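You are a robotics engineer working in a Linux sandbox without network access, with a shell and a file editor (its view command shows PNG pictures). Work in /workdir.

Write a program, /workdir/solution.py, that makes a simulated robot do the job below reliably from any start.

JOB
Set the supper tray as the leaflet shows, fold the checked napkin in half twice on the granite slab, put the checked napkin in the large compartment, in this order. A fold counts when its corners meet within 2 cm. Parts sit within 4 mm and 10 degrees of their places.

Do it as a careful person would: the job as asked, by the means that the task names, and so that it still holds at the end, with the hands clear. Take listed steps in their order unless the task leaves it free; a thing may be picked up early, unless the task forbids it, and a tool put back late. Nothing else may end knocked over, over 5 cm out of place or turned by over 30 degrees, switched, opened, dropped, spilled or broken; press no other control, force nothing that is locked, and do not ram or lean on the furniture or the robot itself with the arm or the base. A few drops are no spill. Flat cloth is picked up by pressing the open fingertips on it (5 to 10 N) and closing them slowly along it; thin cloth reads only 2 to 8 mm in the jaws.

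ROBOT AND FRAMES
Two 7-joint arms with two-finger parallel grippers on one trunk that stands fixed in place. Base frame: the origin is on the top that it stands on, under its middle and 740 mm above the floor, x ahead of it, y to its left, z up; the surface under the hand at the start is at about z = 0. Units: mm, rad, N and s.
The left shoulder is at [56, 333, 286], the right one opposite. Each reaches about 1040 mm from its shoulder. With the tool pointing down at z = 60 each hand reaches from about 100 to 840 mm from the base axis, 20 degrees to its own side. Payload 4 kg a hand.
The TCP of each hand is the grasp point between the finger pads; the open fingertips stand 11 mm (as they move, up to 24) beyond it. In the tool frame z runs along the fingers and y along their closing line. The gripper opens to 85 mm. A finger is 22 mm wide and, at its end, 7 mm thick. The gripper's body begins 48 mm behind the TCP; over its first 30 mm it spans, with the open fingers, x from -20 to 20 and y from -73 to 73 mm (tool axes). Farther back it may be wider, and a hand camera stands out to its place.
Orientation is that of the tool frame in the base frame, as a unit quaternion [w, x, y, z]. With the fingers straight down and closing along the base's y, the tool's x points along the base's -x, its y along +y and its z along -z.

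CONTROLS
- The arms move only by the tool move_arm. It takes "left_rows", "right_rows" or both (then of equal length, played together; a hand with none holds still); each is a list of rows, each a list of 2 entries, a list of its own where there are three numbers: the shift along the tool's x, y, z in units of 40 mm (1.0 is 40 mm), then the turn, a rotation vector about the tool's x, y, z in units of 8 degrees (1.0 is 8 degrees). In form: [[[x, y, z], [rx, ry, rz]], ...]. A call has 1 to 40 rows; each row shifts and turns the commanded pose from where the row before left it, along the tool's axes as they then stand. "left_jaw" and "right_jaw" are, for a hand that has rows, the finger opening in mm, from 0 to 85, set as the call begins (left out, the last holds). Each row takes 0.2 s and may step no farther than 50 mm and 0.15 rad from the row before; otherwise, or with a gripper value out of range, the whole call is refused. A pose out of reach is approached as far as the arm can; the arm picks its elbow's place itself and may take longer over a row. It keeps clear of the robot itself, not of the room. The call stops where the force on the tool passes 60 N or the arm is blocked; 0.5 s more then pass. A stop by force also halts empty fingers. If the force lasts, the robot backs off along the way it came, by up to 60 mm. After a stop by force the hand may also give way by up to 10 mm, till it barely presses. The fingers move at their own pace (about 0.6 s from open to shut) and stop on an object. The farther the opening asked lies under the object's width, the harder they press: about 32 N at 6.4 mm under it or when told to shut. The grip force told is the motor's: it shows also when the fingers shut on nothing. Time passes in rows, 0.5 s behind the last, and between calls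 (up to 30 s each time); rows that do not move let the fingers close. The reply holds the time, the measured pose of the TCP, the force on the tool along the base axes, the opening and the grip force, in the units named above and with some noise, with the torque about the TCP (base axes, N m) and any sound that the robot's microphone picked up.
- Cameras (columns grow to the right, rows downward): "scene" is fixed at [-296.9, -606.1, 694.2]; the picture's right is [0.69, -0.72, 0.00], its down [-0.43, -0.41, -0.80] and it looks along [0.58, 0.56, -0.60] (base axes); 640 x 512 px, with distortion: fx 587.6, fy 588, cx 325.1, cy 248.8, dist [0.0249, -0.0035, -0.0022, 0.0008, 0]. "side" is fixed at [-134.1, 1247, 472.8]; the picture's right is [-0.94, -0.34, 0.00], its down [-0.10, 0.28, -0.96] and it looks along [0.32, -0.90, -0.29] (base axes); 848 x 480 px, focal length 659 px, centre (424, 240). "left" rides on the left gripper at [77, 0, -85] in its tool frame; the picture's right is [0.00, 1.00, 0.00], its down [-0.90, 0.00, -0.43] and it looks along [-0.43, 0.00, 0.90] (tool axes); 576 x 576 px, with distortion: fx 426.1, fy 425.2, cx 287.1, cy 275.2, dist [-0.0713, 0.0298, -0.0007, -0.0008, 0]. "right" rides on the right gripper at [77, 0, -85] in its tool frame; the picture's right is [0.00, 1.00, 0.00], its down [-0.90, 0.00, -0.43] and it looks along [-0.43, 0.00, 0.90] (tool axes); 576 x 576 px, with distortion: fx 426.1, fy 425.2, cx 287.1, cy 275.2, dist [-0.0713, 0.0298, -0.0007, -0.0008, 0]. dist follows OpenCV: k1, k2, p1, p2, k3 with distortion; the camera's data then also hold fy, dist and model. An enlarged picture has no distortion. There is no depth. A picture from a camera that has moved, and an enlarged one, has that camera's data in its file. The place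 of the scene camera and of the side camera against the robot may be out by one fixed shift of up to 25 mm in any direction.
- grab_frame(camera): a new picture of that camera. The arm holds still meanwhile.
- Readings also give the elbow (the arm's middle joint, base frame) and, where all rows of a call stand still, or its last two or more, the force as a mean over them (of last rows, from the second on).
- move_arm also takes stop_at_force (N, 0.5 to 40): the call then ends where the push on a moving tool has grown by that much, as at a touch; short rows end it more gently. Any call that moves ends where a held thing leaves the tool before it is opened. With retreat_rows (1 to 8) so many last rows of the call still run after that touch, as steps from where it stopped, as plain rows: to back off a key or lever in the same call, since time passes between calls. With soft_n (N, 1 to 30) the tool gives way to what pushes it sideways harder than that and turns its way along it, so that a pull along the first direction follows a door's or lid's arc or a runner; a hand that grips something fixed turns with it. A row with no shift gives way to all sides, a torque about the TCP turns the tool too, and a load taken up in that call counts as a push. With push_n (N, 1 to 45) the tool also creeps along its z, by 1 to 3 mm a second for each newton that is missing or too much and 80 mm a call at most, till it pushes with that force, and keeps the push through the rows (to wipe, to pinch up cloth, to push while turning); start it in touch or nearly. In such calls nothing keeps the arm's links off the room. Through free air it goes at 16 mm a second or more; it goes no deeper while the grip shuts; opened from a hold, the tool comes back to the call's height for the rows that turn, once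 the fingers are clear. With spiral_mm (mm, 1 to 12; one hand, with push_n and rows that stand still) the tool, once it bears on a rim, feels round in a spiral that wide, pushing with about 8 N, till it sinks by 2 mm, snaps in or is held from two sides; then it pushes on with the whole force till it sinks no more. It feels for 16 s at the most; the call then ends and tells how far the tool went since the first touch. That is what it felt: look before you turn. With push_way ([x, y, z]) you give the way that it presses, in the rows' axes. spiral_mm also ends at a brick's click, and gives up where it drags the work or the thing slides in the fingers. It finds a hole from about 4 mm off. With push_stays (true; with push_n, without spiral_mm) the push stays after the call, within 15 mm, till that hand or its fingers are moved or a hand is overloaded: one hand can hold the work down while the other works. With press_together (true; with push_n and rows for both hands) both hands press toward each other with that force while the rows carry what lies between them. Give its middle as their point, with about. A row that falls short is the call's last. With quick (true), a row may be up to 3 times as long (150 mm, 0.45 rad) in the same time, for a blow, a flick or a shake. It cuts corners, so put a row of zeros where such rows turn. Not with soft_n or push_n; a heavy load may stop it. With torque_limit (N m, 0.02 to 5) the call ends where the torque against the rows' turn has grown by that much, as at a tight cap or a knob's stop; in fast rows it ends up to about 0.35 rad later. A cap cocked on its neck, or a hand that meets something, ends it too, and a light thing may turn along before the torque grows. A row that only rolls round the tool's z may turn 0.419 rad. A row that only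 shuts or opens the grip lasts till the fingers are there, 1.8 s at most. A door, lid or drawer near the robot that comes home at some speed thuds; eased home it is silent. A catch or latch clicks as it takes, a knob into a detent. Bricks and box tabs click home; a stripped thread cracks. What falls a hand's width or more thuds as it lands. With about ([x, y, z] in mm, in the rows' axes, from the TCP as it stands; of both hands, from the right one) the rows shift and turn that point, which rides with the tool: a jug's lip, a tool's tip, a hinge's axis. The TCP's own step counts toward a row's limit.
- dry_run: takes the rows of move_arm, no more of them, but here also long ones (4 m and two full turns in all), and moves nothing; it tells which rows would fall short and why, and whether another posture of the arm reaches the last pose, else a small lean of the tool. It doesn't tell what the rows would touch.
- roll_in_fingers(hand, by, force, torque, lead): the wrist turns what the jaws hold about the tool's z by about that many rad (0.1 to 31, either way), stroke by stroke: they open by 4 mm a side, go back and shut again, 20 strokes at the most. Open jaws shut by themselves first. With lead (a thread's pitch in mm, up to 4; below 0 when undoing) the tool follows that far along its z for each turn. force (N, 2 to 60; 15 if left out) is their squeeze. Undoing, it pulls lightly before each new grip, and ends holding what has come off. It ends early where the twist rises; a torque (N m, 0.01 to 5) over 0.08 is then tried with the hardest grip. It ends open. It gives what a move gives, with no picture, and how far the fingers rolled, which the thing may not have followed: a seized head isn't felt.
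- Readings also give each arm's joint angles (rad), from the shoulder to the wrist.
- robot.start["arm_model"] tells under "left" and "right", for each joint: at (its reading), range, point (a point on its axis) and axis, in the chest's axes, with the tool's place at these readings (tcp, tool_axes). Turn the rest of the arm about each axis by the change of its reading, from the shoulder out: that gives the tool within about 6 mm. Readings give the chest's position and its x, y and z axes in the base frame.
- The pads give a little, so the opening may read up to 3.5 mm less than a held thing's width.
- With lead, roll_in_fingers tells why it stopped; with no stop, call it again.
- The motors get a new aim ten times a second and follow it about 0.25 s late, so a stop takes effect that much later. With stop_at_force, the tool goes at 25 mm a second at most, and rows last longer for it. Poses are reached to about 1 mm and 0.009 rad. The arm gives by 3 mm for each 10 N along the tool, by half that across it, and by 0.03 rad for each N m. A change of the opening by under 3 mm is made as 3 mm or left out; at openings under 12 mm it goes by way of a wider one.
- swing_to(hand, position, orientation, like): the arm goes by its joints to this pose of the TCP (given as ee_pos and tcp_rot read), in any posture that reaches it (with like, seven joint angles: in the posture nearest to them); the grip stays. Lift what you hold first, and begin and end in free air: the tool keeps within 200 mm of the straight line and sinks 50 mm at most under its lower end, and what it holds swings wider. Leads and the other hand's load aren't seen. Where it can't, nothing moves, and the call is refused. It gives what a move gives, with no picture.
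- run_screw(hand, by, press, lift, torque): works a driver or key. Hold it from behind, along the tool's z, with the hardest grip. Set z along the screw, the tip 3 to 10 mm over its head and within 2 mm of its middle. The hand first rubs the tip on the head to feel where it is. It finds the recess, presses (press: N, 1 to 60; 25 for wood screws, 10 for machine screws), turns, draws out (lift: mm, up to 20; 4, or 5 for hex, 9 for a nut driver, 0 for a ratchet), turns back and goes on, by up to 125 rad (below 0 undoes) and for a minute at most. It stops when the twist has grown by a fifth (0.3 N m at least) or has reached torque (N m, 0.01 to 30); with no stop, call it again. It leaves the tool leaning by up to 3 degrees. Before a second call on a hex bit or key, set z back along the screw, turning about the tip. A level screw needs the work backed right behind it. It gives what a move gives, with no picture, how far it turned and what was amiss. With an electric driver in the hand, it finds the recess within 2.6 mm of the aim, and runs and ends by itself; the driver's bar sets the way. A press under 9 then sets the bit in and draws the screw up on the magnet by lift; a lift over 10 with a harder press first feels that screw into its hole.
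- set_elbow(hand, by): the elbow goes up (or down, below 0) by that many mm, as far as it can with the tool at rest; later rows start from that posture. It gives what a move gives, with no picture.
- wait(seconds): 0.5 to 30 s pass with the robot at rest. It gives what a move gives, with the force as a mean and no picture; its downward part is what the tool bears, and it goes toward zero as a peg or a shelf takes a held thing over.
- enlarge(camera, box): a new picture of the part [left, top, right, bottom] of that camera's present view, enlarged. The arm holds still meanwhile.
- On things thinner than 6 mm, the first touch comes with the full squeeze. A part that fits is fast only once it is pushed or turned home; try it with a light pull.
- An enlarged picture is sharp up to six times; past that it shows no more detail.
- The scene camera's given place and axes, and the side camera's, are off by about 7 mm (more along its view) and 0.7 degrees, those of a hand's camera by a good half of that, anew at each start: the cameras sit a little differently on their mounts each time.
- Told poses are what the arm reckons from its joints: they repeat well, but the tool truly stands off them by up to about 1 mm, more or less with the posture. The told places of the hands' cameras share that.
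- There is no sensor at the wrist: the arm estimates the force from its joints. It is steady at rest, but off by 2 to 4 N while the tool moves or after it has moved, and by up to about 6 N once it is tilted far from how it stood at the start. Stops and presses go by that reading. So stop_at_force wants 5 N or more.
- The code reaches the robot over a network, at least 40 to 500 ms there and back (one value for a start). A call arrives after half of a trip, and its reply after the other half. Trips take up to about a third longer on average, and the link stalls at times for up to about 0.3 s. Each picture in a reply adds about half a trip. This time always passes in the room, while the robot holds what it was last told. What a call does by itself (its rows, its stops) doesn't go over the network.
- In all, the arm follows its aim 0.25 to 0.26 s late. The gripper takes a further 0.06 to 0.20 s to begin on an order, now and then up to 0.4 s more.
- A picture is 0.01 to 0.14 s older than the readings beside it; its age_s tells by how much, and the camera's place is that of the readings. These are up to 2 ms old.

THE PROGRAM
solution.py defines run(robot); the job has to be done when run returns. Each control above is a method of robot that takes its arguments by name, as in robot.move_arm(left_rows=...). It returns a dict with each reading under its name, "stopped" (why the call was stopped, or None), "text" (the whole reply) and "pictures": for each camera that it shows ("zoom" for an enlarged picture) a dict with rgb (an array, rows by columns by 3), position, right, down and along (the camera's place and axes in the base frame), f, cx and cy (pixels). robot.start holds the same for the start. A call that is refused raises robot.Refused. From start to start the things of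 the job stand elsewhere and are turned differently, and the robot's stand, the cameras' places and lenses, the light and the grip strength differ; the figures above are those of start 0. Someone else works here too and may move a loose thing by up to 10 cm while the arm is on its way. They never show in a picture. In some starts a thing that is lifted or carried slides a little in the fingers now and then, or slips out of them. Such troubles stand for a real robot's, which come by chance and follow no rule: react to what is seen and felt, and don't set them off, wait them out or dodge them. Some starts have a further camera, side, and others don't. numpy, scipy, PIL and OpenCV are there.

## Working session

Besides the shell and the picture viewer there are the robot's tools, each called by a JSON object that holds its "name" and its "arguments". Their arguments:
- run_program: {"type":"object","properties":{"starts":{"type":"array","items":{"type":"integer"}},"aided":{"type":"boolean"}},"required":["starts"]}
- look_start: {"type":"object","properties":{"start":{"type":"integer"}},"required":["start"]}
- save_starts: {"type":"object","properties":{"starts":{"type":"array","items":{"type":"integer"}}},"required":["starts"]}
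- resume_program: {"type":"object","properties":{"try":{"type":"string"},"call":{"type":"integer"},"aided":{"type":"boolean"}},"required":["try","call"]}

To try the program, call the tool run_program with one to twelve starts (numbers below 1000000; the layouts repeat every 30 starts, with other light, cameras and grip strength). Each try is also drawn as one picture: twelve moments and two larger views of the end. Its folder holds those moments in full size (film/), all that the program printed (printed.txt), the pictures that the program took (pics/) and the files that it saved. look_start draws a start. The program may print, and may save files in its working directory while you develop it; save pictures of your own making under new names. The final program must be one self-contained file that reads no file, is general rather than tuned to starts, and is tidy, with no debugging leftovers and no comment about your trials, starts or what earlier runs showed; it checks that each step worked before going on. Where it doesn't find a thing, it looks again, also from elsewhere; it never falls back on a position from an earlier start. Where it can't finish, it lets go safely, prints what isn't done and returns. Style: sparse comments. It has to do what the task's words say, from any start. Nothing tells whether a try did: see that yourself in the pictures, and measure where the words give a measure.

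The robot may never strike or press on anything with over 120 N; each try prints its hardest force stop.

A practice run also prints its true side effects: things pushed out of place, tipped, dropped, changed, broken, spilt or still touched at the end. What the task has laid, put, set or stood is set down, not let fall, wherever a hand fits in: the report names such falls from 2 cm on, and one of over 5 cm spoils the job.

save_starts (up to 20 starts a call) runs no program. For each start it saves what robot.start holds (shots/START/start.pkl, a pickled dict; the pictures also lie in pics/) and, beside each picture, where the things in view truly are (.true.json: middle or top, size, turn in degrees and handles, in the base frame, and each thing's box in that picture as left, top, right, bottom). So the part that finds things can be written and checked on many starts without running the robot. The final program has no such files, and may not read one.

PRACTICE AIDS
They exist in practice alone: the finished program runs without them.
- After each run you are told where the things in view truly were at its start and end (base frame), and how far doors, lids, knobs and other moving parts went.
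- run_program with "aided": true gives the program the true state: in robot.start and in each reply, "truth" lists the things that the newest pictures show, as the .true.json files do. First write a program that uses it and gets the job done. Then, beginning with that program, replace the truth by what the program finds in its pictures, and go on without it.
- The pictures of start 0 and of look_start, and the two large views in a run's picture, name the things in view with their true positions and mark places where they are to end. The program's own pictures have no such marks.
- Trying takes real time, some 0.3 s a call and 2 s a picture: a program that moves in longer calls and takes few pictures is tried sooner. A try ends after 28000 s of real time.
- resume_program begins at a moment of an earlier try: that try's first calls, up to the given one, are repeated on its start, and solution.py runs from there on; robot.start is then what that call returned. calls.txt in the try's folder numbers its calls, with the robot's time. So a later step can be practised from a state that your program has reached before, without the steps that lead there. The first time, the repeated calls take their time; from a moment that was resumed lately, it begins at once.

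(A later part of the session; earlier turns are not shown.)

View /workdir/tmp/m1.png

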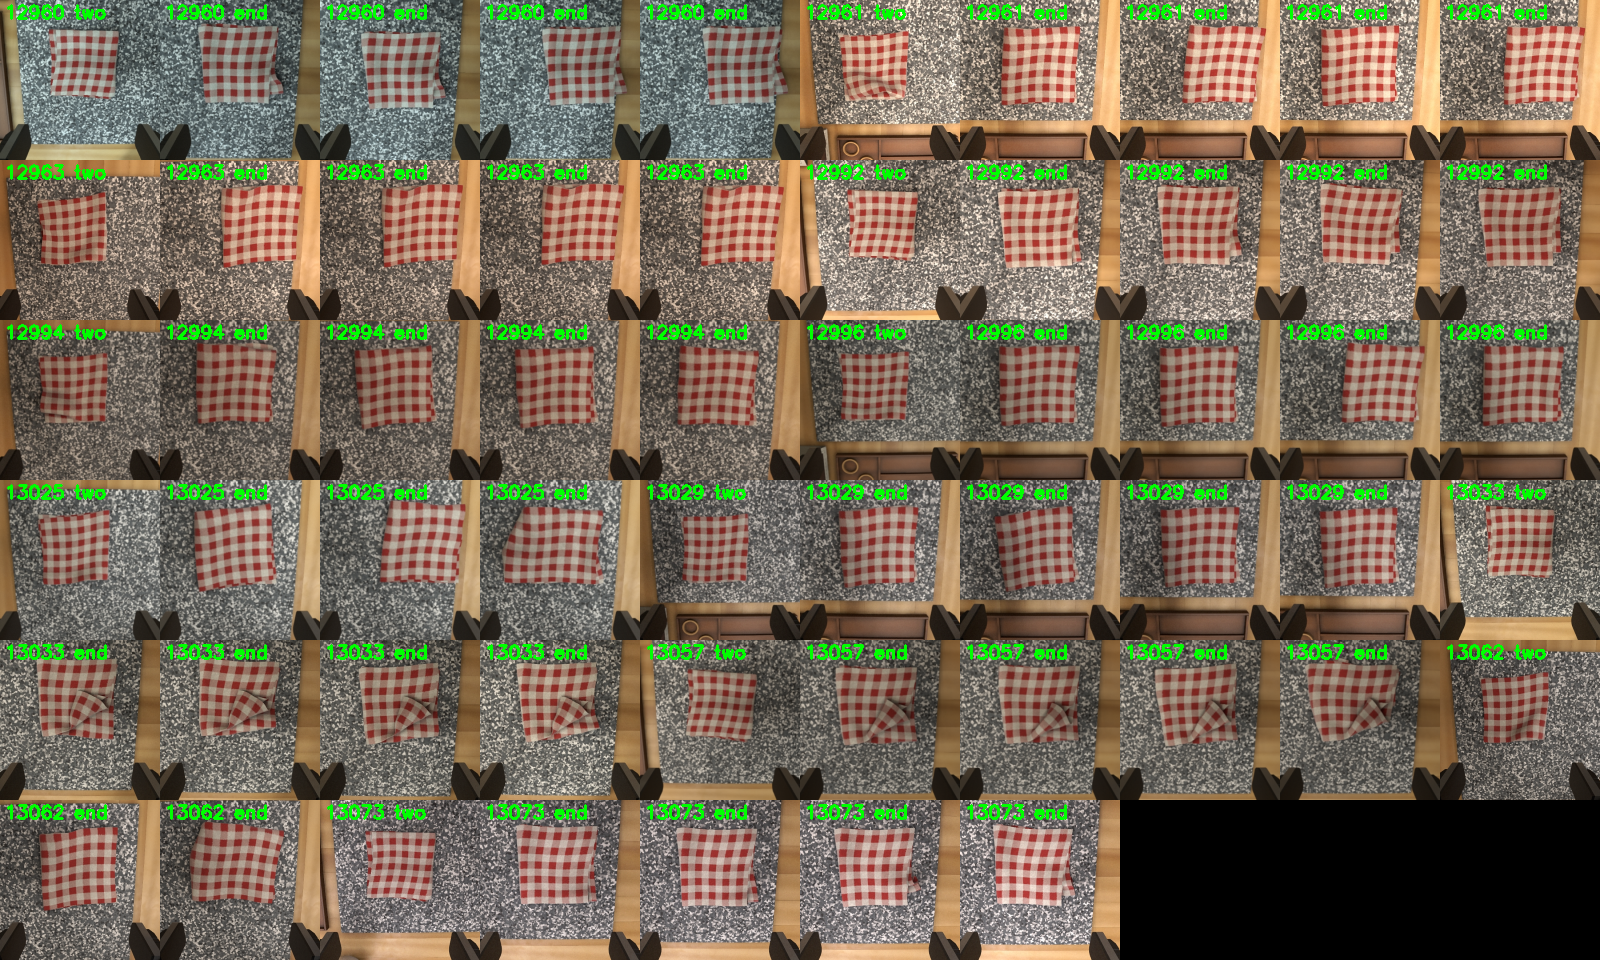

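```bash
cd /workdir && cat dev/f_table.py dev/e_setting.py
```

```text
class Table:
    """The two hands and what is known of the things on the table."""

    def __init__(self, robot):
        self.room, readings = Room(), dict(robot.start)
        self.hands = [Hand(robot, readings, self.room, side) for side in ("left", "right")]
        self.parts = make_parts()
        self.slab = None

    def nearest(self, point):
        return sorted(self.hands, key=lambda hand: norm((hand.chain.base - point)[:2]))

    def use(self, hand):
        """Parks the other hand; at first use, learns from the tray how the camera sits."""
        for other in self.hands:
            if other is not hand:
                other.park()
        if self.room.tray is None or hand.calibrated:
            return []
        middle = at(self.room.tray, 12)
        yaws = heading(hand.chain.base - middle) + np.arange(-40, 41, 20)
        views = [hand.look_at(middle, distance, yaws + turned, raise_by=6)
                 for turned, distance in ((-90, 440), (0, 320), (90, 440))]
        place, mount, share = fit_tray([self.bare(view) for view in views], self.room.tray, hand.mount,
                                       (10, 10, 1.5, *MOUNT_GIVE))
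        if share < 0.7:
            raise Trouble("the tray doesn't show where it was seen")
        self.note_tray(place)
        hand.mount, hand.calibrated = mount, True
        return views

    def bare(self, view):
        """The view without the parts on the tray."""
        view = copy(view)
        view.free = view.free.copy()
        for part in self.parts:
            if part.pose and self.room.level(part.pose[0]):
                view.hide(part.body())
        return view

    def overview(self, offset=0):
        views = []
        for hand in self.hands:
            for other in self.hands:
                if other is not hand:
                    other.park()
            for bearing in offset + np.array([-55, 0, 55]):
                with suppress(Trouble):
                    views.append(hand.look_at(at(hand.chain.base + 370 * way(bearing), 0), 620, [bearing + 180], raise_by=6))
            if hand.wood is None and any(view.hand is hand for view in views):
                hand.wood = wood_colour([view for view in views if view.hand is hand])
        return views

    def survey(self, offset):
        """Finds the tray, the leaflets, the napkin and the parts from high above."""
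        room = self.room
        room.posts["unseen"] = [((400, 0), 2000, 280)]
        views = self.overview(offset)
        del room.posts["unseen"]
        fits = [fit_tray([min(views, key=lambda view: norm(view.position - at(guess, 0)))], guess, np.zeros(6), (10, 10, 2))
                for guess in spot_tray(views)[:3]]
        room.tray = max(fits, key=lambda fit: fit[2])[0]
        room.leaflets, self.slab = spot_leaflets(views, room.tray), spot_napkin(views)
        if self.slab is None or not room.leaflets:
            raise Trouble("the napkin or the leaflet wasn't found")
        self.hands = self.nearest(room.on_tray((0, 100)))
        views += self.use(self.hands[0])
        for view in views:
            view.seat(view.hand.mount)
        room.leaflets = spot_leaflets([view for view in views if view.hand.calibrated], room.tray, room.leaflets)
        for part in self.parts:
            self.search(part, views)
        room.clutter = spot_clutter(views, room, self.slab)

    def get_bearings(self):
        for offset in (0, 20):
            with suppress(Trouble):
                return self.survey(offset)
        self.survey(-20)

    def note(self, part, pose):
        part.pose = pose
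        self.room.posts[part.name] = part.posts()

    def note_tray(self, place):
        for part in self.parts:
            if part.placed:
                self.note(part, (part.pose[0] + self.place_of(part, place) - self.place_of(part), part.pose[1]))
        self.room.tray = place

    def search(self, part, views, fallen=False):
        pose, share = find_part(views, part, self.room, None, fallen)
        if share < 0.5:
            raise Trouble(f"the {part.name} wasn't found")
        self.note(part, pose)

    def notice(self, view, part, sought=True):
        """Brings the part's pose up to date; False if the picture doesn't show it."""
        if not sought and view.sample(part.body()[None], view.free).mean() < 0.9:
            return False
        fits = [fit_part(view, part, part.pose, (4, 4, 0, 0, 0, 3))]
        if fits[0][1] < 0.8:
            fits.append(find_part([view], part, self.room, part.pose[0], sought))
            fits.append(fit_leaning(view, part, fits[0][0], self.room) if sought else (None, 0.0))
        pose, share = max(fits, key=lambda fit: fit[1])
        if share < (0.55 if sought else 0.7):
            return False
        self.note(part, part.turned(view, pose))
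        return True

    def look_for(self, part):
        """Looks at the part from above, and farther round if it has gone."""
        for distance in (330, 480, None, 330):
            if distance is None:
                self.search(part, self.overview(12), fallen=True)
                continue
            near = norm(part.pose[0] - self.hands[0].chain.base) < 700
            hand = self.hands[0] if near else self.nearest(part.pose[0])[0]
            self.use(hand)
            view = hand.look_at(part.pose[0], distance)
            for other in self.parts:
                if other is not part and not other.placed:
                    self.notice(view, other, sought=False)
            if self.notice(view, part):
                return
        raise Trouble(f"the {part.name} wasn't found")

    def see_tray(self, view, span):
        """The tray's place as a near picture shows it, looked for within `span` of the last."""
        view, last = self.bare(view), self.room.tray
        fits = [fit_tray([view], last + [x, y, 0], view.hand.mount, (2, 2, 0.4), (5, 3, 2))
                for x, y in product(np.linspace(-span, span, 2 + span // 3), repeat=2)]
        place, _, share = max(fits, key=lambda fit: fit[2] - 0.02 * norm(fit[0] - last))
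        return place if share > 0.45 else last

    def place_of(self, part, tray=None):
        tray = self.room.tray if tray is None else tray
        if part.under:
            cup = self.parts[0]
            return cup.pose[0] + self.place_of(cup, tray) - self.place_of(cup) + (cup.top - 7) * UP
        spot = RINGS[part.name][:2] if part.name in RINGS else SPOON_PLACE
        return at(tray, TRAY_FLOOR) + turn(UP, tray[2]) @ at(spot, 0)

    def goals(self, part):
        """The part's place, then ways to put it into the large compartment and take it anew from there."""
        yield (self.place_of(part), turn(UP, self.room.tray[2])), part.period or 30
        middle, trial = self.room.on_tray(COMPARTMENT, TRAY_FLOOR), copy(part)
        yield (middle, np.eye(3)), 30
        for yaw in range(0, 360 * part.lies, 30):
            trial.pose = middle + (part.radius + 1) * UP, turn(UP, yaw) @ part.pose[1]
            if plan_move(self.hands, trial, (middle, np.eye(3)), 30, ()):
                yield trial.pose, 360

    def take(self, move):
        """Grips the part as planned; False if it has moved or the fingers missed it."""
        hand, part = move.hand, move.part
        hand.travel(move.poses(), jaw=move.opening)
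        for _ in range(3):
            before = part.pose
            if not self.notice(hand.picture(), part) or part.moved(move.start) > 9:
                return False
            if part.moved(before) < 2.5:
                break
        hover, grasp = move.poses()[:2]
        hand.move([hover])
        if not hand.move([grasp], step=5, stop_at_force=8):
            pose, share = fit_part(hand.picture(), part, part.pose, (4, 4, 0, 0, 0, 2))
            if share > 0.4 and norm(pose[0] - part.pose[0]) < 5:
                hand.stay(jaw=0)
                if abs(hand.gap - part.width) < 4.5:
                    return True
                hand.stay(jaw=move.opening)
        hand.move([hover], step=20)
        return False

    def put(self, move):
        """Carries the part to its goal and sets it down; False if it slipped out."""
        hand, part = move.hand, move.part
        stop = hand.move(move.poses()[2:-1], step=20)
        part.pose = compose(hand.pose, move.hold)
        if hand.gap < part.width - 4.5:
            self.note(part, (at(part.pose[0], self.room.level(part.pose[0])), upright(part.pose[1])))
            hand.back_off(move.opening, 70)
            self.note_tray(self.see_tray(hand.look_at(at(self.room.tray, 12), 400), 14))
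            return False
        goal = at(part.pose[0], move.goal[0][2] if part.lies else self.room.level(part.pose[0])), part.pose[1]
        if not stop:
            view = hand.picture()
            give = (4, 1.5, 1.5 if isinstance(part, Spoon) else 4, 1, 3 if isinstance(part, Cup) else 1.5, 1)
            pose, share = fit_part(view, part, part.pose, give, hand.pose)
            if share > 0.4:
                part.pose, move.hold = pose, compose(inverse(hand.pose), pose)
            shift = self.place_of(part, self.see_tray(view, 3)) - self.place_of(part)
            goal = move.goal[0] + shift + part.bias, move.goal[1]
        seat = move.tool_at(goal)
        if not stop:
            hand.move([raised(seat, 15)], step=10, settle=1)
        hand.move([raised(seat, -5)], step=2, stop_at_force=6)
        if hand.pose[0][2] - seat[0][2] > 4.5 and not stop and not isinstance(part, Spoon):
            hand.stay(3, push_n=8, spiral_mm=3, push_way=(hand.pose[1].T @ -UP).tolist())
        self.note(part, goal)
        hand.back_off(part.width + 16, part.top - part.tips + 28)
        return norm(goal[0] - self.place_of(part)) < 15

    def sits(self, hand, part):
        """Whether the part is seen in its place. Nothing guides the spoon, so its aim is corrected."""
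        loose = isinstance(part, Spoon)
        view = hand.look_at((2 * self.place_of(part) + at(self.room.tray, 0)) / 3, 320)
        self.note_tray(self.see_tray(view, 10))
        pose, share = fit_part(view, part, (self.place_of(part), part.pose[1]), (4, 4, 0, 0, 0, 3))
        if share < 0.6:
            return False
        self.note(part, part.turned(view, pose))
        off = pose[0] - self.place_of(part)
        twist = (heading(part.pose[1][:, 0]) - self.room.tray[2] + 60) % 120 - 60 if part.period else 0
        if loose and 2.2 < norm(off) < 6:
            part.bias = part.bias - 0.6 * off
        return norm(off) < (2.2 if loose else 2.8) and abs(twist) < 6.5

    def set_part(self, part):
        shunned, why = [], f"the {part.name} doesn't sit in its place"
        for _ in range(10):
            try:
                self.look_for(part)
                move = next(filter(None, (plan_move(self.hands, part, *goal, shunned) for goal in self.goals(part))), None)
                if move is None:
                    self.room.clutter = None
                    raise Trouble(f"no way to take the {part.name} to its place")
                self.use(move.hand)
                shunned.append((move.hand, move.tool_at(part.pose)[1]))
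                if self.take(move):
                    shunned.pop()
                    part.placed = self.put(move) and self.sits(move.hand, part)
                elif part.moved(move.start) > 20:
                    shunned.pop()
            except Trouble as trouble:
                why = trouble
            if part.placed:
                return
        raise Trouble(why)


class Move:
    """A way to bring a part somewhere: the hand, the part's pose in the tool frame, the opening, and its path."""

    LEVELS = np.array([34.0, 50.0, 76.0, 92.0, 120.0, 170.0])

    def __init__(self, hand, part, hold, opening, goal):
        self.hand, self.part, self.hold, self.opening, self.goal = hand, part, hold, opening, goal
        self.start, self.path = part.pose, None

    def tool_at(self, pose):
        return compose(pose, inverse(self.hold))

    def poses(self):
        start = self.tool_at(self.part.pose)
        hover = raised(start, self.part.top - self.part.tips + 28)
        return [hover, start] + [self.tool_at(pose) for pose in self.path + [self.goal]]

    def route(self, spin, via):
        """The lowest free path by way of a point, with the wrist turning by `spin`, and its cost."""
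        a, (b, turned), room = self.part.pose[0], self.goal, self.hand.room
        legs = np.cumsum([0, norm((via - a)[:2]), norm((b - via)[:2])]) + [0, 1, 2]
        run = np.linspace(0, legs[2], int((legs[2] + abs(spin)) / 20) + 2)
        feet = np.stack([np.interp(run, legs, [a[i], via[i], b[i]]) for i in (0, 1)] + [0 * run], axis=1)
        yaws = np.unwrap([heading(p - self.hand.chain.base) for p in feet], period=360) + spin * run / legs[2]
        flat = [(p, turn(UP, yaw) @ turned) for p, yaw in zip(feet, yaws - yaws[-1])]
        shape = np.vstack([(hand_points(int(self.part.width)) - self.hold[0]) @ self.hold[1], self.part.shape])
        points = np.array([shape @ r.T + p for p, r in flat])
        clear = np.array([room.distance(points + z * UP, (self.part.name,)).min(axis=1) for z in self.LEVELS])
        first, last = np.searchsorted(self.LEVELS, [a[2] + 22, b[2] + 22])
        need = np.minimum.reduce([max(clear[first, 0] - 2, 1) + run / 6, max(clear[last, -1] - 2, 1) + run[::-1] / 6,
                                  np.full(len(run), 13)])
        free = clear >= need
        free[:first, 0] = free[:last, -1] = False
        if not free.any(axis=0).all():
            return np.inf, None
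        heights = ndimage.maximum_filter1d(self.LEVELS[np.argmax(free, axis=0)], 3)
        return (heights - 29).mean() * legs[2], [raised(pose, z) for pose, z in zip(flat, heights)]

    def find_path(self, spin):
        a, b = self.part.pose[0], self.goal[0]
        vias = [(a + b) / 2 + k * unit(np.cross(UP, b - a)) for k in (0, 70, -70, 150, -150)]
        vias += [b + 130 * way(k) for k in (120, 160, 200)] + [a + 90 * way(k) for k in (0, 180, 270)]
        routes = sorted((self.route(spin, via) for via in vias), key=lambda route: route[0])
        for _, self.path in routes[:4]:
            if self.path and self.hand.chain.plan(self.poses(), self.hand.joints)[1] < 0.9:
                return True
        return False


def grips(hand, part):
    """The free ways for a hand to take a part: cost, the part's pose in the tool frame, and the opening."""
    found, level = [], (np.zeros(3), upright(part.pose[1]))
    pitches = sorted({sign * p for p in ((30, 38, 85) if part.lies else part.pitches) for sign in (1, -1)})
    for yaw, pitch, (ahead, aside, opening) in product(part.grip_yaws(), pitches, part.spots):
        r = tool(yaw, pitch)
        pad = ahead * level[1][:, 0] + aside * r[:, 1] + (part.tips - 10 * r[2, 2] + 11 * abs(r[2, 0])) * UP
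        hold = compose(inverse((pad - (reach_of_tips(part.width) - 10) * r[:, 2], r)), level)
        cost = stance(hand, part, compose(part.pose, inverse(hold)), opening)
        if cost < np.inf:
            found.append((cost + abs(pitch) / 50 + abs(ahead) / 15, hold, opening))
    return found


def stance(hand, part, pose, gap):
    """The cost of having the fingers at a part in this pose."""
    room, stretch = hand.room, hand.chain.stretch(pose)
    points = hand_points(int(gap)) @ pose[1].T + pose[0]
    if stretch >= 1 or points[:, 2].min() < room.level(pose[0]) - 1:
        return np.inf
    walls = room.over_tray(points).min()
    others = room.clearance([pose, raised(pose, 30)], gap, (part.name, "table", "tray", *part.under))
    if others < 3 or walls < -2:
        return np.inf
    return 0.6 * stretch + max(0.0, 1 - others / 22) + max(0.0, 1 - walls / 4) + 2 * (walls < 0.3)


def plan_move(hands, part, goal, period, shunned):
    """The easiest way to bring the part into a pose, or into one turned from it by whole periods."""
    options = []
    for hand in hands:
        sweep = heading(goal[0] - hand.chain.base) - heading(part.pose[0] - hand.chain.base)
        twist = goal[1] @ (part.pose[1] if goal[1][2, 2] < 0.5 else upright(part.pose[1])).T
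        first = (heading(twist[:, 0]) - sweep) % period
        spins = [spin for spin in np.arange(first - 360, 360, period) if abs(spin) < max(190, 130 + period / 3)]
        for cost, hold, opening in grips(hand, part):
            cost += 0.4 * (hand is not hands[0])
            cost += sum(np.trace(part.pose[1] @ hold[1].T @ r.T) > 2.2 for h, r in shunned if h is hand)
            options += [(cost + abs(spin) / 400, False, spin,
                         Move(hand, part, hold, opening, (goal[0], turn(UP, spin - first) @ goal[1]))) for spin in spins]

    tried = 0
    while options and tried < 25:
        cost, judged, spin, move = options.pop(int(np.argmin([o[0] for o in options])))
        hand, ends = move.hand, (move.tool_at(part.pose), move.tool_at(move.goal))
        if not judged:
            cost += stance(hand, part, ends[1], part.width + 16)
            if cost < np.inf:
                options.append((cost, True, spin, move))
            continue
        a, b = map(hand.polar, ends)
        b[3] = a[3] + spin + wrap(b[3] - a[3] - spin)
        if hand.chain.plan(hand.arc(a, b), hand.joints)[1] < 0.95:
            if move.find_path(spin):
                return move
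            tried += 1
    return None
```

```bash
cd /workdir && cat dev/d_parts.py; sed -n 110,240p dev/b_view.py
```

```text
class Part:
    """A round part. Its pose is the middle of its foot and its turn."""

    period, under, pitches = None, (), (0, 15, 30)

    def __init__(self, name, profile, grip, spots, tint, shades=None):
        """grip: the fingertips' height and the width between them.
        spots: how far ahead of and beside its middle it may be taken, and the opening to come with.
        tint: the mix of colours in which it stands out; shades: the bounds of its two hues."""
        self.name, self.profile, self.tint, self.shades = name, profile, np.float32(tint), shades
        (self.tips, self.width), self.spots = grip, spots
        self.radius, self.top = np.max(profile, axis=0)
        self.shape = np.array([r * way(a) + z * UP for r, z in profile for a in range(0, 360, 10)])
        self.pose, self.placed, self.bias = None, False, np.zeros(3)

    @property
    def lies(self):
        return self.pose[1][2, 2] < 0.5

    def body(self, pose=None):
        p, r = pose or self.pose
        return p + self.shape @ r.T

    def posts(self):
        if self.lies:
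            return [(self.body().mean(axis=0), 0.6 * self.top, self.pose[0][2] + self.radius)]
        return [(self.pose[0], max(r0, r1), self.pose[0][2] + z)
                for (r0, _), (r1, z) in zip(self.profile, self.profile[1:])]

    def moved(self, before):
        """How far its foot or its top has moved."""
        return max(norm(self.pose[0] - before[0] + z * (self.pose[1] - before[1])[:, 2]) for z in (0, self.top))

    def leaning(self, pose, room):
        """Poses near the given one in which the part leans on something."""
        middle, leans = pose[0] + 0.6 * self.top * pose[1][:, 2], [turn(way(a), 14) for a in range(0, 360, 90)]
        z = room.level(pose[0]) + self.profile[0][0] / 4
        return [pose] + [(at(middle - 0.6 * self.top * lean[:, 2], z), lean @ upright(pose[1])) for lean in leans]

    def grip_yaws(self):
        return heading(self.pose[1][:, 2]) + np.array([0, 180]) if self.lies else range(0, 360, 15)

    def edges(self, view, pose):
        """Points of the part that show as its outline, and the outward normals in the picture."""
        pixels = view.project(self.body(pose))
        hull = cv2.convexHull(pixels.astype(np.float32), returnPoints=False)[:, 0]
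        hull = np.append(hull, hull[0])
        run = np.append(0, np.cumsum(np.linalg.norm(np.diff(pixels[hull], axis=0), axis=1)))
        points = np.stack([np.interp(np.arange(100) / 100 * run[-1], run, c) for c in self.shape[hull].T], axis=1)
        pixels = view.project(pose[0] + points @ pose[1].T)
        along = np.roll(pixels, -1, axis=0) - np.roll(pixels, 1, axis=0)
        return points, along[:, ::-1] * [1, -1] / np.maximum(np.linalg.norm(along, axis=1), 1e-6)[:, None]

    def turned(self, view, pose):
        """The pose, with a turn about the part's axis where marks show it."""
        return pose

    def guesses(self, view, centre, half, level):
        """Poses at which a patch of its colour and size shows."""
        points = grid(at(centre, level + 0.6 * self.top), 0, half, 3)
        rgb, free = view.sample(points, view.balanced(1.0)) + 0.01, view.sample(points, view.free) > 0
        (a, b), (a0, a1, b0, b1) = hues(rgb), self.shades
        votes = np.float32((a > a0) & (a < a1) & (b > b0) & (b < b1) & (rgb.max(axis=-1) > 0.35) & free)
        away = np.linalg.norm(grid(np.zeros(3), 0, 75, 3), axis=-1) - self.radius
        inside, around = away < -2, np.abs(away - 24) < 8
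        score = cv2.filter2D(votes, -1, inside / inside.sum() - 1.5 * around / around.sum()) - 0.25
        return [(at(points[i], level), np.eye(3)) for i in peaks(score, 3, 15)]


class Cup(Part):
    """The soup cup; it is held by its wall and seen by its light rim."""

    pitches = (0, 15, 30, 42)

    def edges(self, view, pose):
        out = np.array([way(a) for a in range(0, 360, 6)])
        points = np.vstack([40.7 * out, 37.8 * out]) + self.top * UP
        return points, view.across(pose[0] + points @ pose[1].T, np.vstack([out, -out]) @ pose[1].T, pose[1][:, 2])[1]


class Cover(Part):
    under = ("cup",)


class Pot(Part):
    """A salt or pepper pot; its x runs toward one of its three holes."""

    def leaning(self, pose, room):
        middle, z = pose[0] + self.top / 2 * pose[1][:, 2], room.level(pose[0]) + self.radius + 1
        lying = [turn(way(a), 94) for a in range(0, 360, 30)]
        return super().leaning(pose, room) + [(at(middle - self.top / 2 * r[:, 2], z), r) for r in lying]

    def turned(self, view, pose):
        if pose[1][2, 2] < 0.9:
            return pose
        top = pose[0] + self.top * pose[1][:, 2]
        light = np.log(view.sample(grid(top, 0, 11, 0.25), view.colours()[..., 0]) + 1)
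        dark = ndimage.gaussian_filter(light, 9) - ndimage.gaussian_filter(light, 2.5)
        scores = []
        for yaw in range(120):
            holes = [np.rint(44 + 22 * way(yaw + a)).astype(int) for a in (0, 120, 240)]
            three = np.array([dark[i - 9:i + 10, j - 9:j + 10] for i, j, _ in holes])
            scores.append(np.max(three.min(axis=0) + three.mean(axis=0)))
        if max(scores) < 0.12:
            return pose
        self.period = 120
        return pose[0], turn(pose[1][:, 2], (np.argmax(scores) - heading(pose[1][:, 0]) + 60) % 120 - 60) @ pose[1]


class Spoon(Part):
    """The spoon; its x runs toward the bowl."""

    period, pitches = 360, (0, 15, 30, 40)

    def __init__(self):
        spots = [(0, 0, 30), (22, 0, 22), (22, 2, 17), (22, -2, 17)]
        super().__init__("spoon", [(8, 0), (8, 12)], (2, 11.5), spots, (0, 0.35, 0.65))
        hollow = [[62.3 + 23.3 * c, 17.3 * s, 12, *-unit([c / 26, s / 20, 0])] for c, s, _ in map(way, range(0, 360, 12))]
        bowl = [[62.3 + 26.2 * c, 20 * s, 12, *unit([c / 26, s / 20, 0])] for c, s, _ in map(way, range(-156, 157, 12))]
        sides = [[x, s * np.interp(x, [-86, 34], [6.9, 4.4]), 11, 0, s, 0] for s in (1, -1) for x in range(-82, 31, 4)]
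        end = [[-85.3, y, 11, -1, 0, 0] for y in (-4, -2, 0, 2, 4)]
        self.outline, self.normals = np.hsplit(np.array(hollow + bowl + sides + end), 2)
        self.shape = np.vstack([self.outline[30::2], self.outline[30::2] * [1, 1, 0]])

    def posts(self):
        p, r = self.pose
        return [(p + x * r[:, 0], 26 if x > 50 else 12, p[2] + 13) for x in (60, 20, -5, -30, -55, -78)]

    def moved(self, before):
        return max(norm(self.pose[0] - before[0] + x * (self.pose[1] - before[1])[:, 0]) for x in (-55, 55))

    def leaning(self, pose, room):
        return [pose] + [(at(pose[0], z), upright(pose[1]) @ turn([0, 1, 0], a)) for z, a in ((18, 0), (10, 9), (10, -9))]

    def grip_yaws(self):
        return heading(self.pose[1][:, 0]) + np.array([0, 180])

    def edges(self, view, pose):
        return self.outline, view.across(pose[0] + self.outline @ pose[1].T, self.normals @ pose[1].T, pose[1][:, 2])[1]

    def guesses(self, view, centre, half, level):
        """Poses at which a dark oval shows with a light handle leading to it."""
        points = grid(at(centre, level + 11), 0, half, 1.5)
        rgb, free = view.sample(points, view.balanced(0.7)) + 0.01, view.sample(points, view.free)
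        wooden = cv2.dilate(np.uint8(np.hypot(*hues(rgb)) < 0.25), disc(1)) * cv2.erode(free, disc(1))
        slope = np.stack(np.gradient(np.log(rgb @ self.tint)), axis=-1)
        slope *= (wooden / (np.linalg.norm(slope, axis=-1) + 0.04))[..., None]
        outline, handle = (self.outline - [62.3, 0, 0]) / 1.5, self.outline[:, 0] < 34
        padded, ovals = np.pad(slope, ((20, 20), (20, 20), (0, 0))), np.zeros(free.shape)
        for r in (turn(UP, yaw) for yaw in range(0, 180, 15)):
            cells, normals = np.rint(outline[:30] @ r.T).astype(int) + 20, np.float32(self.normals[:30] @ r.T)
            falls = [padded[i:i + len(free), j:j + len(free)] @ -n[:2] for (i, j, _), n in zip(cells, normals)]
            ovals = np.maximum(ovals, np.mean(falls, axis=0))
        turns, found = np.array([turn(UP, yaw).T for yaw in range(360)]), []
        for i, j in peaks(ovals, 8, 12):
            cells = np.float32(outline @ turns + [i, j, 0])
            falls = -np.sum(cv2.remap(slope, cells[..., 1], cells[..., 0], cv2.INTER_LINEAR)
                            * (self.normals @ turns)[..., :2], axis=-1)
            sides = falls[:, handle].mean(axis=1)
            r = turns[np.argmax(sides)].T
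            found.append((sides.max() + ovals[i, j], at(points[i, j] - 62.3 * r[:, 0], level), r))
        return [f[1:] for f in sorted(found, key=lambda f: -f[0])[:2] if f[0] > 0.55]


def make_parts():
    pot = [(16.6, 0), (16.1, 19), (13.6, 49), (11.3, 54)], (15, 32), [(0, 0, 54)]
    return [Cup("cup", [(30.7, 0), (30.7, 9), (41, 27), (41, 68)], (42, 4), [(0, 39, 30), (0, -39, 30)],
                (0, 0, 0.7), (-0.42, -0.08, -0.55, -0.17)),
            Cover("cover", [(36, 0), (42, 8), (42, 11), (11, 18), (11, 34)], (20, 21), [(0, 0, 44)],
                  (-1.3, 0, 1), (-9, -0.4, -9, -0.55)),
            Part("dish", [(19.8, 0), (23, 16), (26, 32)], (15, 51), [(0, 0, 72)], (-1, 1.3, -0.3), (-9, -0.35, -0.15, 9)),
            Pot("salt", *pot, (0.5, 0.5, -1), (-0.25, 0.25, 0.5, 9)),
            Pot("pepper", *pot, (1, -1.1, 0), (0.5, 9, -9, 9)), Spoon()]


def fit_part(view, part, pose, give, pivot=None):
    """The pose that suits the picture, and the share of the part's outline that is met.
    give: how far it may be off, in shifts (mm) and turns (degrees) of the pivot's frame."""
    image, give = view.balanced() @ part.tint, np.array(give, float)
    pivot = pivot or (pose[0], np.eye(3))
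    held, scale = compose(inverse(pivot), pose), view.focal[0] / norm(pose[0] - view.position)

    def placed(x):
        change = give[:3] * x[:3], Rotation.from_rotvec(np.radians(give[3:] * x[3:])).as_matrix()
        return compose(compose(pivot, change), held)

    def shown(x, points):
        p, r = placed(x)
        return view.project(p + points @ r.T)

    points, across = part.edges(view, pose)
    counts = np.where(give[:3] > 1, np.clip(give[:3] * scale, 2, 20), 0).astype(int)
    shifts = np.array(list(product(*(np.arange(-n, n + 1) * 2.5 / max(n, 1) for n in counts))))
    world = pose[0] + points @ pose[1].T + (shifts * give[:3] @ pivot[1].T)[:, None]
    soft = cv2.GaussianBlur(image, (0, 0), 0.6 + 0.35 * scale)
    slope = np.stack(np.gradient(soft)[::-1], axis=-1) * view.free[..., None]
    slope /= np.linalg.norm(slope, axis=-1, keepdims=True) + 0.012
    score = np.clip(-np.sum(view.sample(world, slope) * across, axis=-1), 0, None) ** 2
    x = np.append(shifts[np.argmax(score.mean(axis=1) * (1 - 0.015 * np.sum(shifts ** 2, axis=1)))], np.zeros(3))

    for reach in np.array([2.5, 1.6, 1.0, 1.0]) * (1 + 0.7 * scale):
        points, across = part.edges(view, placed(x))
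        pixels, steep = find_edges(view, image, shown(x, points), across, reach)
        use = steep > max(0.01, 0.15 * np.percentile(steep, 85))
        for _ in range(4):
            here = shown(x, points)
            miss = np.sum((here - pixels) * across, axis=1) / (0.7 + 0.5 * scale)
            jac = np.array([np.sum((shown(x + d, points) - here) * across, axis=1) for d in 0.01 * np.eye(6)])
            jac *= 100 / (0.7 + 0.5 * scale)
            weight = use / (1 + 3 * miss ** 2)
            x = x - np.linalg.solve(jac * weight @ jac.T + np.eye(6), jac @ (weight * miss) + x)
    return placed(x), float(np.sum(use & (np.abs(miss) < 1.1)) / max(np.sum(steep != 0), 0.45 * len(points)))


def fit_leaning(view, part, pose, room):
    """The best fit of a part that doesn't stand straight, rated a little lower."""
    fits = [fit_part(view, part, guess, (4, 4, 3, 7, 7, 8) if guess[1][2, 2] > 0.5 else (5, 5, 0, 0, 0, 10))
            for guess in part.leaning(pose, room)]
    pose, share = max(fits, key=lambda fit: fit[1])
    return pose, share - 0.15


def find_part(views, part, room, near=None, fallen=False):
    """The best fit of the part anywhere in the views, or round a point."""
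    fits = [(None, 0.0)]
    for view in views:
        centre, half = (view.locate(view.centre, 0), 420) if near is None else (near, 210)
        for p, r in part.guesses(view, centre, half, 0):
            if room.distance(at(p, 30), room.posts) > 0:
                fits.append(fit_part(view, part, (at(p, room.level(p)), r), (5, 5, 0, 0, 0, 3)))
                if fallen and fits[-1][1] < 0.8:
                    fits.append(fit_leaning(view, part, (at(p, room.level(p)), r), room))
    return max(fits, key=lambda fit: fit[1])
    1 from the light side, -1 from the dark side, 0 from both."""
    edges = []
    for sign, t, (inset, side) in product((1, -1), np.linspace(-0.94, 0.94, 36), ((0, -1), (TRAY_WALL, 0))):
        edges.append([sign * (TRAY[0] - inset), t * TRAY[1], TRAY[2], -sign, 0, 0, side])
        edges.append([t * TRAY[0], sign * (TRAY[1] - inset), TRAY[2], 0, -sign, 0, side])
    for (x, y, radius), angle in product(RINGS.values(), range(0, 360, 10)):
        edges.append([*(at((x, y), RING_TOP) + radius * way(angle)), *way(angle), 1])
        edges.append([*(at((x, y), RING_TOP) + (radius - 4.3) * way(angle)), *-way(angle), 1])
    edges = np.array(edges)
    return edges[:, :3], edges[:, 3:6], edges[:, 6]


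def fit_tray(views, place, mount, give, reaches=(14, 9, 6, 4, 3, 2)):
    """The tray's (x, y, yaw), the camera's seat on its mount, and the share of edges met.
    give: how far the first three or all nine of these figures may be off."""
    points, normals, side = tray_edges()
    first, give, images = np.concatenate([place, mount]), np.array(give, float), []
    for view in views:
        rgb = view.colours()
        images.append((rgb[..., 1] - 0.8 * rgb[..., 2]) * 2 / np.percentile(rgb[view.free > 0, 1], 70))

    def figures(x):
        return first + np.pad(x * give, (0, 9 - len(x)))

    def placed(x):
        for view in views:
            view.seat(figures(x)[3:])
        return points @ turn(UP, figures(x)[2]).T + at(figures(x), 0)

    def misses(x):
        world = placed(x)
        return np.concatenate([np.sum((view.project(world[use]) - pixels) * across, axis=1)
                               for view, (use, pixels, across) in zip(views, found)])

    x = np.zeros(len(give))
    for reach in reaches:
        world, darkward, found, expected = placed(x), normals @ turn(UP, place[2]).T, [], 0
        for view, image in zip(views, images):
            pixels, across = view.across(world, darkward)
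            pixels, steep = find_edges(view, image, pixels, across, reach)
            bare = (np.sum((world - view.position) * darkward, axis=1) * side >= 0) & (steep != 0)
            use = bare & (steep > 0.035)
            expected += bare.sum()
            found.append((use, pixels[use], across[use]))
        # The rim's two edges are easily confused, so the rings lead while the fit is coarse.
        trust = np.concatenate([np.where(side[use] > 0, 0.15, 0.15 if reach < 5 else 0.01) for use, _, _ in found])
        for _ in range(4):
            miss = misses(x)
            jac = np.array([misses(x + d) - miss for d in 0.01 * np.eye(len(x))]) * 100
            weight = trust / (1 + (3 * miss / reach) ** 2)
            x = x - np.linalg.solve(jac * weight @ jac.T + np.eye(len(x)), jac @ (weight * miss) + x)
    return figures(x)[:3], figures(x)[3:], float(np.sum(np.abs(misses(x)) < 1.3) / max(expected, 40))


def mosaic(views, points):
    """The table seen from above, each spot from the nearest view; NaN where none shows it."""
    nearest, plan = np.full(points.shape[:2], np.inf), np.full(points.shape, np.nan, np.float32)
    for view in views:
        distance = np.where(view.sample(points, view.free) > 0, np.linalg.norm(points - view.position, axis=-1), np.inf)
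        plan[distance < nearest] = view.sample(points, view.balanced(1.0))[distance < nearest]
        nearest = np.minimum(nearest, distance)
    return plan


def peaks(score, count, apart):
    """Indices of the highest local maxima."""
    tops = np.argwhere((score >= ndimage.maximum_filter(score, apart)) & (score > 0))
    return [tuple(i) for i in tops[np.argsort(-score[tuple(tops.T)])[:count]]]


def spot_tray(views):
    """Guesses (x, y, yaw) at the tray, the best first: a dark oblong with four light rings."""
    points = grid(at((400, 0), TRAY[2]), 0, (519, 1200), 3)
    light = np.log(np.clip(np.nan_to_num(mosaic(views, points)[..., 1], nan=0.7), 0.25, 1.0))
    found = []
    for yaw in range(0, 360, 4):
        local = grid(np.zeros(3), -yaw, 237, 3)
        beyond = np.max(np.abs(local[..., :2]) - TRAY[:2], axis=-1)
        rings = np.min([np.abs(np.hypot(local[..., 0] - x, local[..., 1] - y) - r + 2) for x, y, r in RINGS.values()], 0)
        pairs = (np.abs(beyond - 10) < 8, np.abs(beyond + 10) < 8), (rings < 4, (np.abs(rings - 10) < 4) & (beyond < 0))
        rim, ring = (cv2.filter2D(light, -1, a / a.sum() - b / b.sum()) for a, b in pairs)
        score = np.minimum(rim, 3 * ring) + ring
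        found += [(score[i], np.array([*points[i][:2], wrap(yaw)])) for i in peaks(score, 2, 40)]
    return [place for _, place in sorted(found, key=lambda f: -f[0])[:6]]


def spot_leaflets(views, tray, known=()):
    """The feet of the leaflets that stand behind the tray: the middle and the way they face from."""
    found = [(0.46, *leaflet) for leaflet in known]
    for yaw in tray[2] + np.arange(-8, 9, 2):
        points = grid(at(tray, 4) + 240 * way(yaw), yaw, (90, 1100), 2)
        rgb = np.nan_to_num(mosaic(views, points), nan=1.0)
        a, b = hues(rgb)
        paper = ndimage.minimum_filter(np.clip(-b / 0.25, 0, 1) * (a < -0.05) * (rgb[..., 1] > 0.4), (1, 7))
        bare = np.hypot(a, b) < 0.2
        foot = np.roll(ndimage.uniform_filter(paper, (3, 7)), -2, axis=0) * ndimage.maximum_filter(
            np.roll(bare, 3, axis=0), (5, 1))
        score = ndimage.uniform_filter(foot, (1, LEAFLET + 1), mode="constant")
        score[:5] = score[-3:] = 0
        score *= np.abs(ndimage.uniform_filter(np.roll(1.0 * bare, 2, axis=0), (3, LEAFLET + 1))) ** 0.3
        found += [(score[i], at(points[i], 0), yaw) for i in peaks(score, 2, (200, LEAFLET))]
    leaflets = []
    for score, foot, yaw in sorted(found, key=lambda f: -f[0]):
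        if score > 0.45 and all(norm(foot - other[0]) > 2 * LEAFLET for other in leaflets):
            leaflets.append((foot, yaw))
    return leaflets


def spot_napkin(views):
    points = grid(at((400, 0), SLAB_TOP), 0, (400, 1200), 4)
    a, b = hues(np.nan_to_num(mosaic(views, points), nan=1.0))
    red, white = (ndimage.gaussian_filter(1.0 * m, 4) for m in (a > 0.5, (b < -0.15) & (a < 0.1)))
    score = ndimage.gaussian_filter(np.minimum(np.minimum(red, white), 0.2), 24)
    return points[peaks(score, 1, 3)[0]] if score.max() > 0.06 else None


def spot_clutter(views, room, slab):
    """A map of the distance to other things that lie about, such as a board with food."""
    points = grid(at((400, 0), 12), 0, (400, 1200), 4)
    rgb = np.nan_to_num(mosaic(views, points), nan=1.0)
    odd = np.uint8((np.hypot(*hues(rgb)) > 0.17) & (np.minimum(rgb[..., 1], rgb[..., 2]) < 0.8))
    odd *= (room.distance(points, ("table", "clutter")) > 30) & (np.linalg.norm(points - slab, axis=-1) > 290)
    odd = cv2.morphologyEx(cv2.morphologyEx(cv2.medianBlur(odd, 3), cv2.MORPH_CLOSE, disc(5)), cv2.MORPH_OPEN, disc(11))
    return points[0, 0, :2], 4, 4 * cv2.distanceTransform(1 - odd, cv2.DIST_L2, 3)
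```

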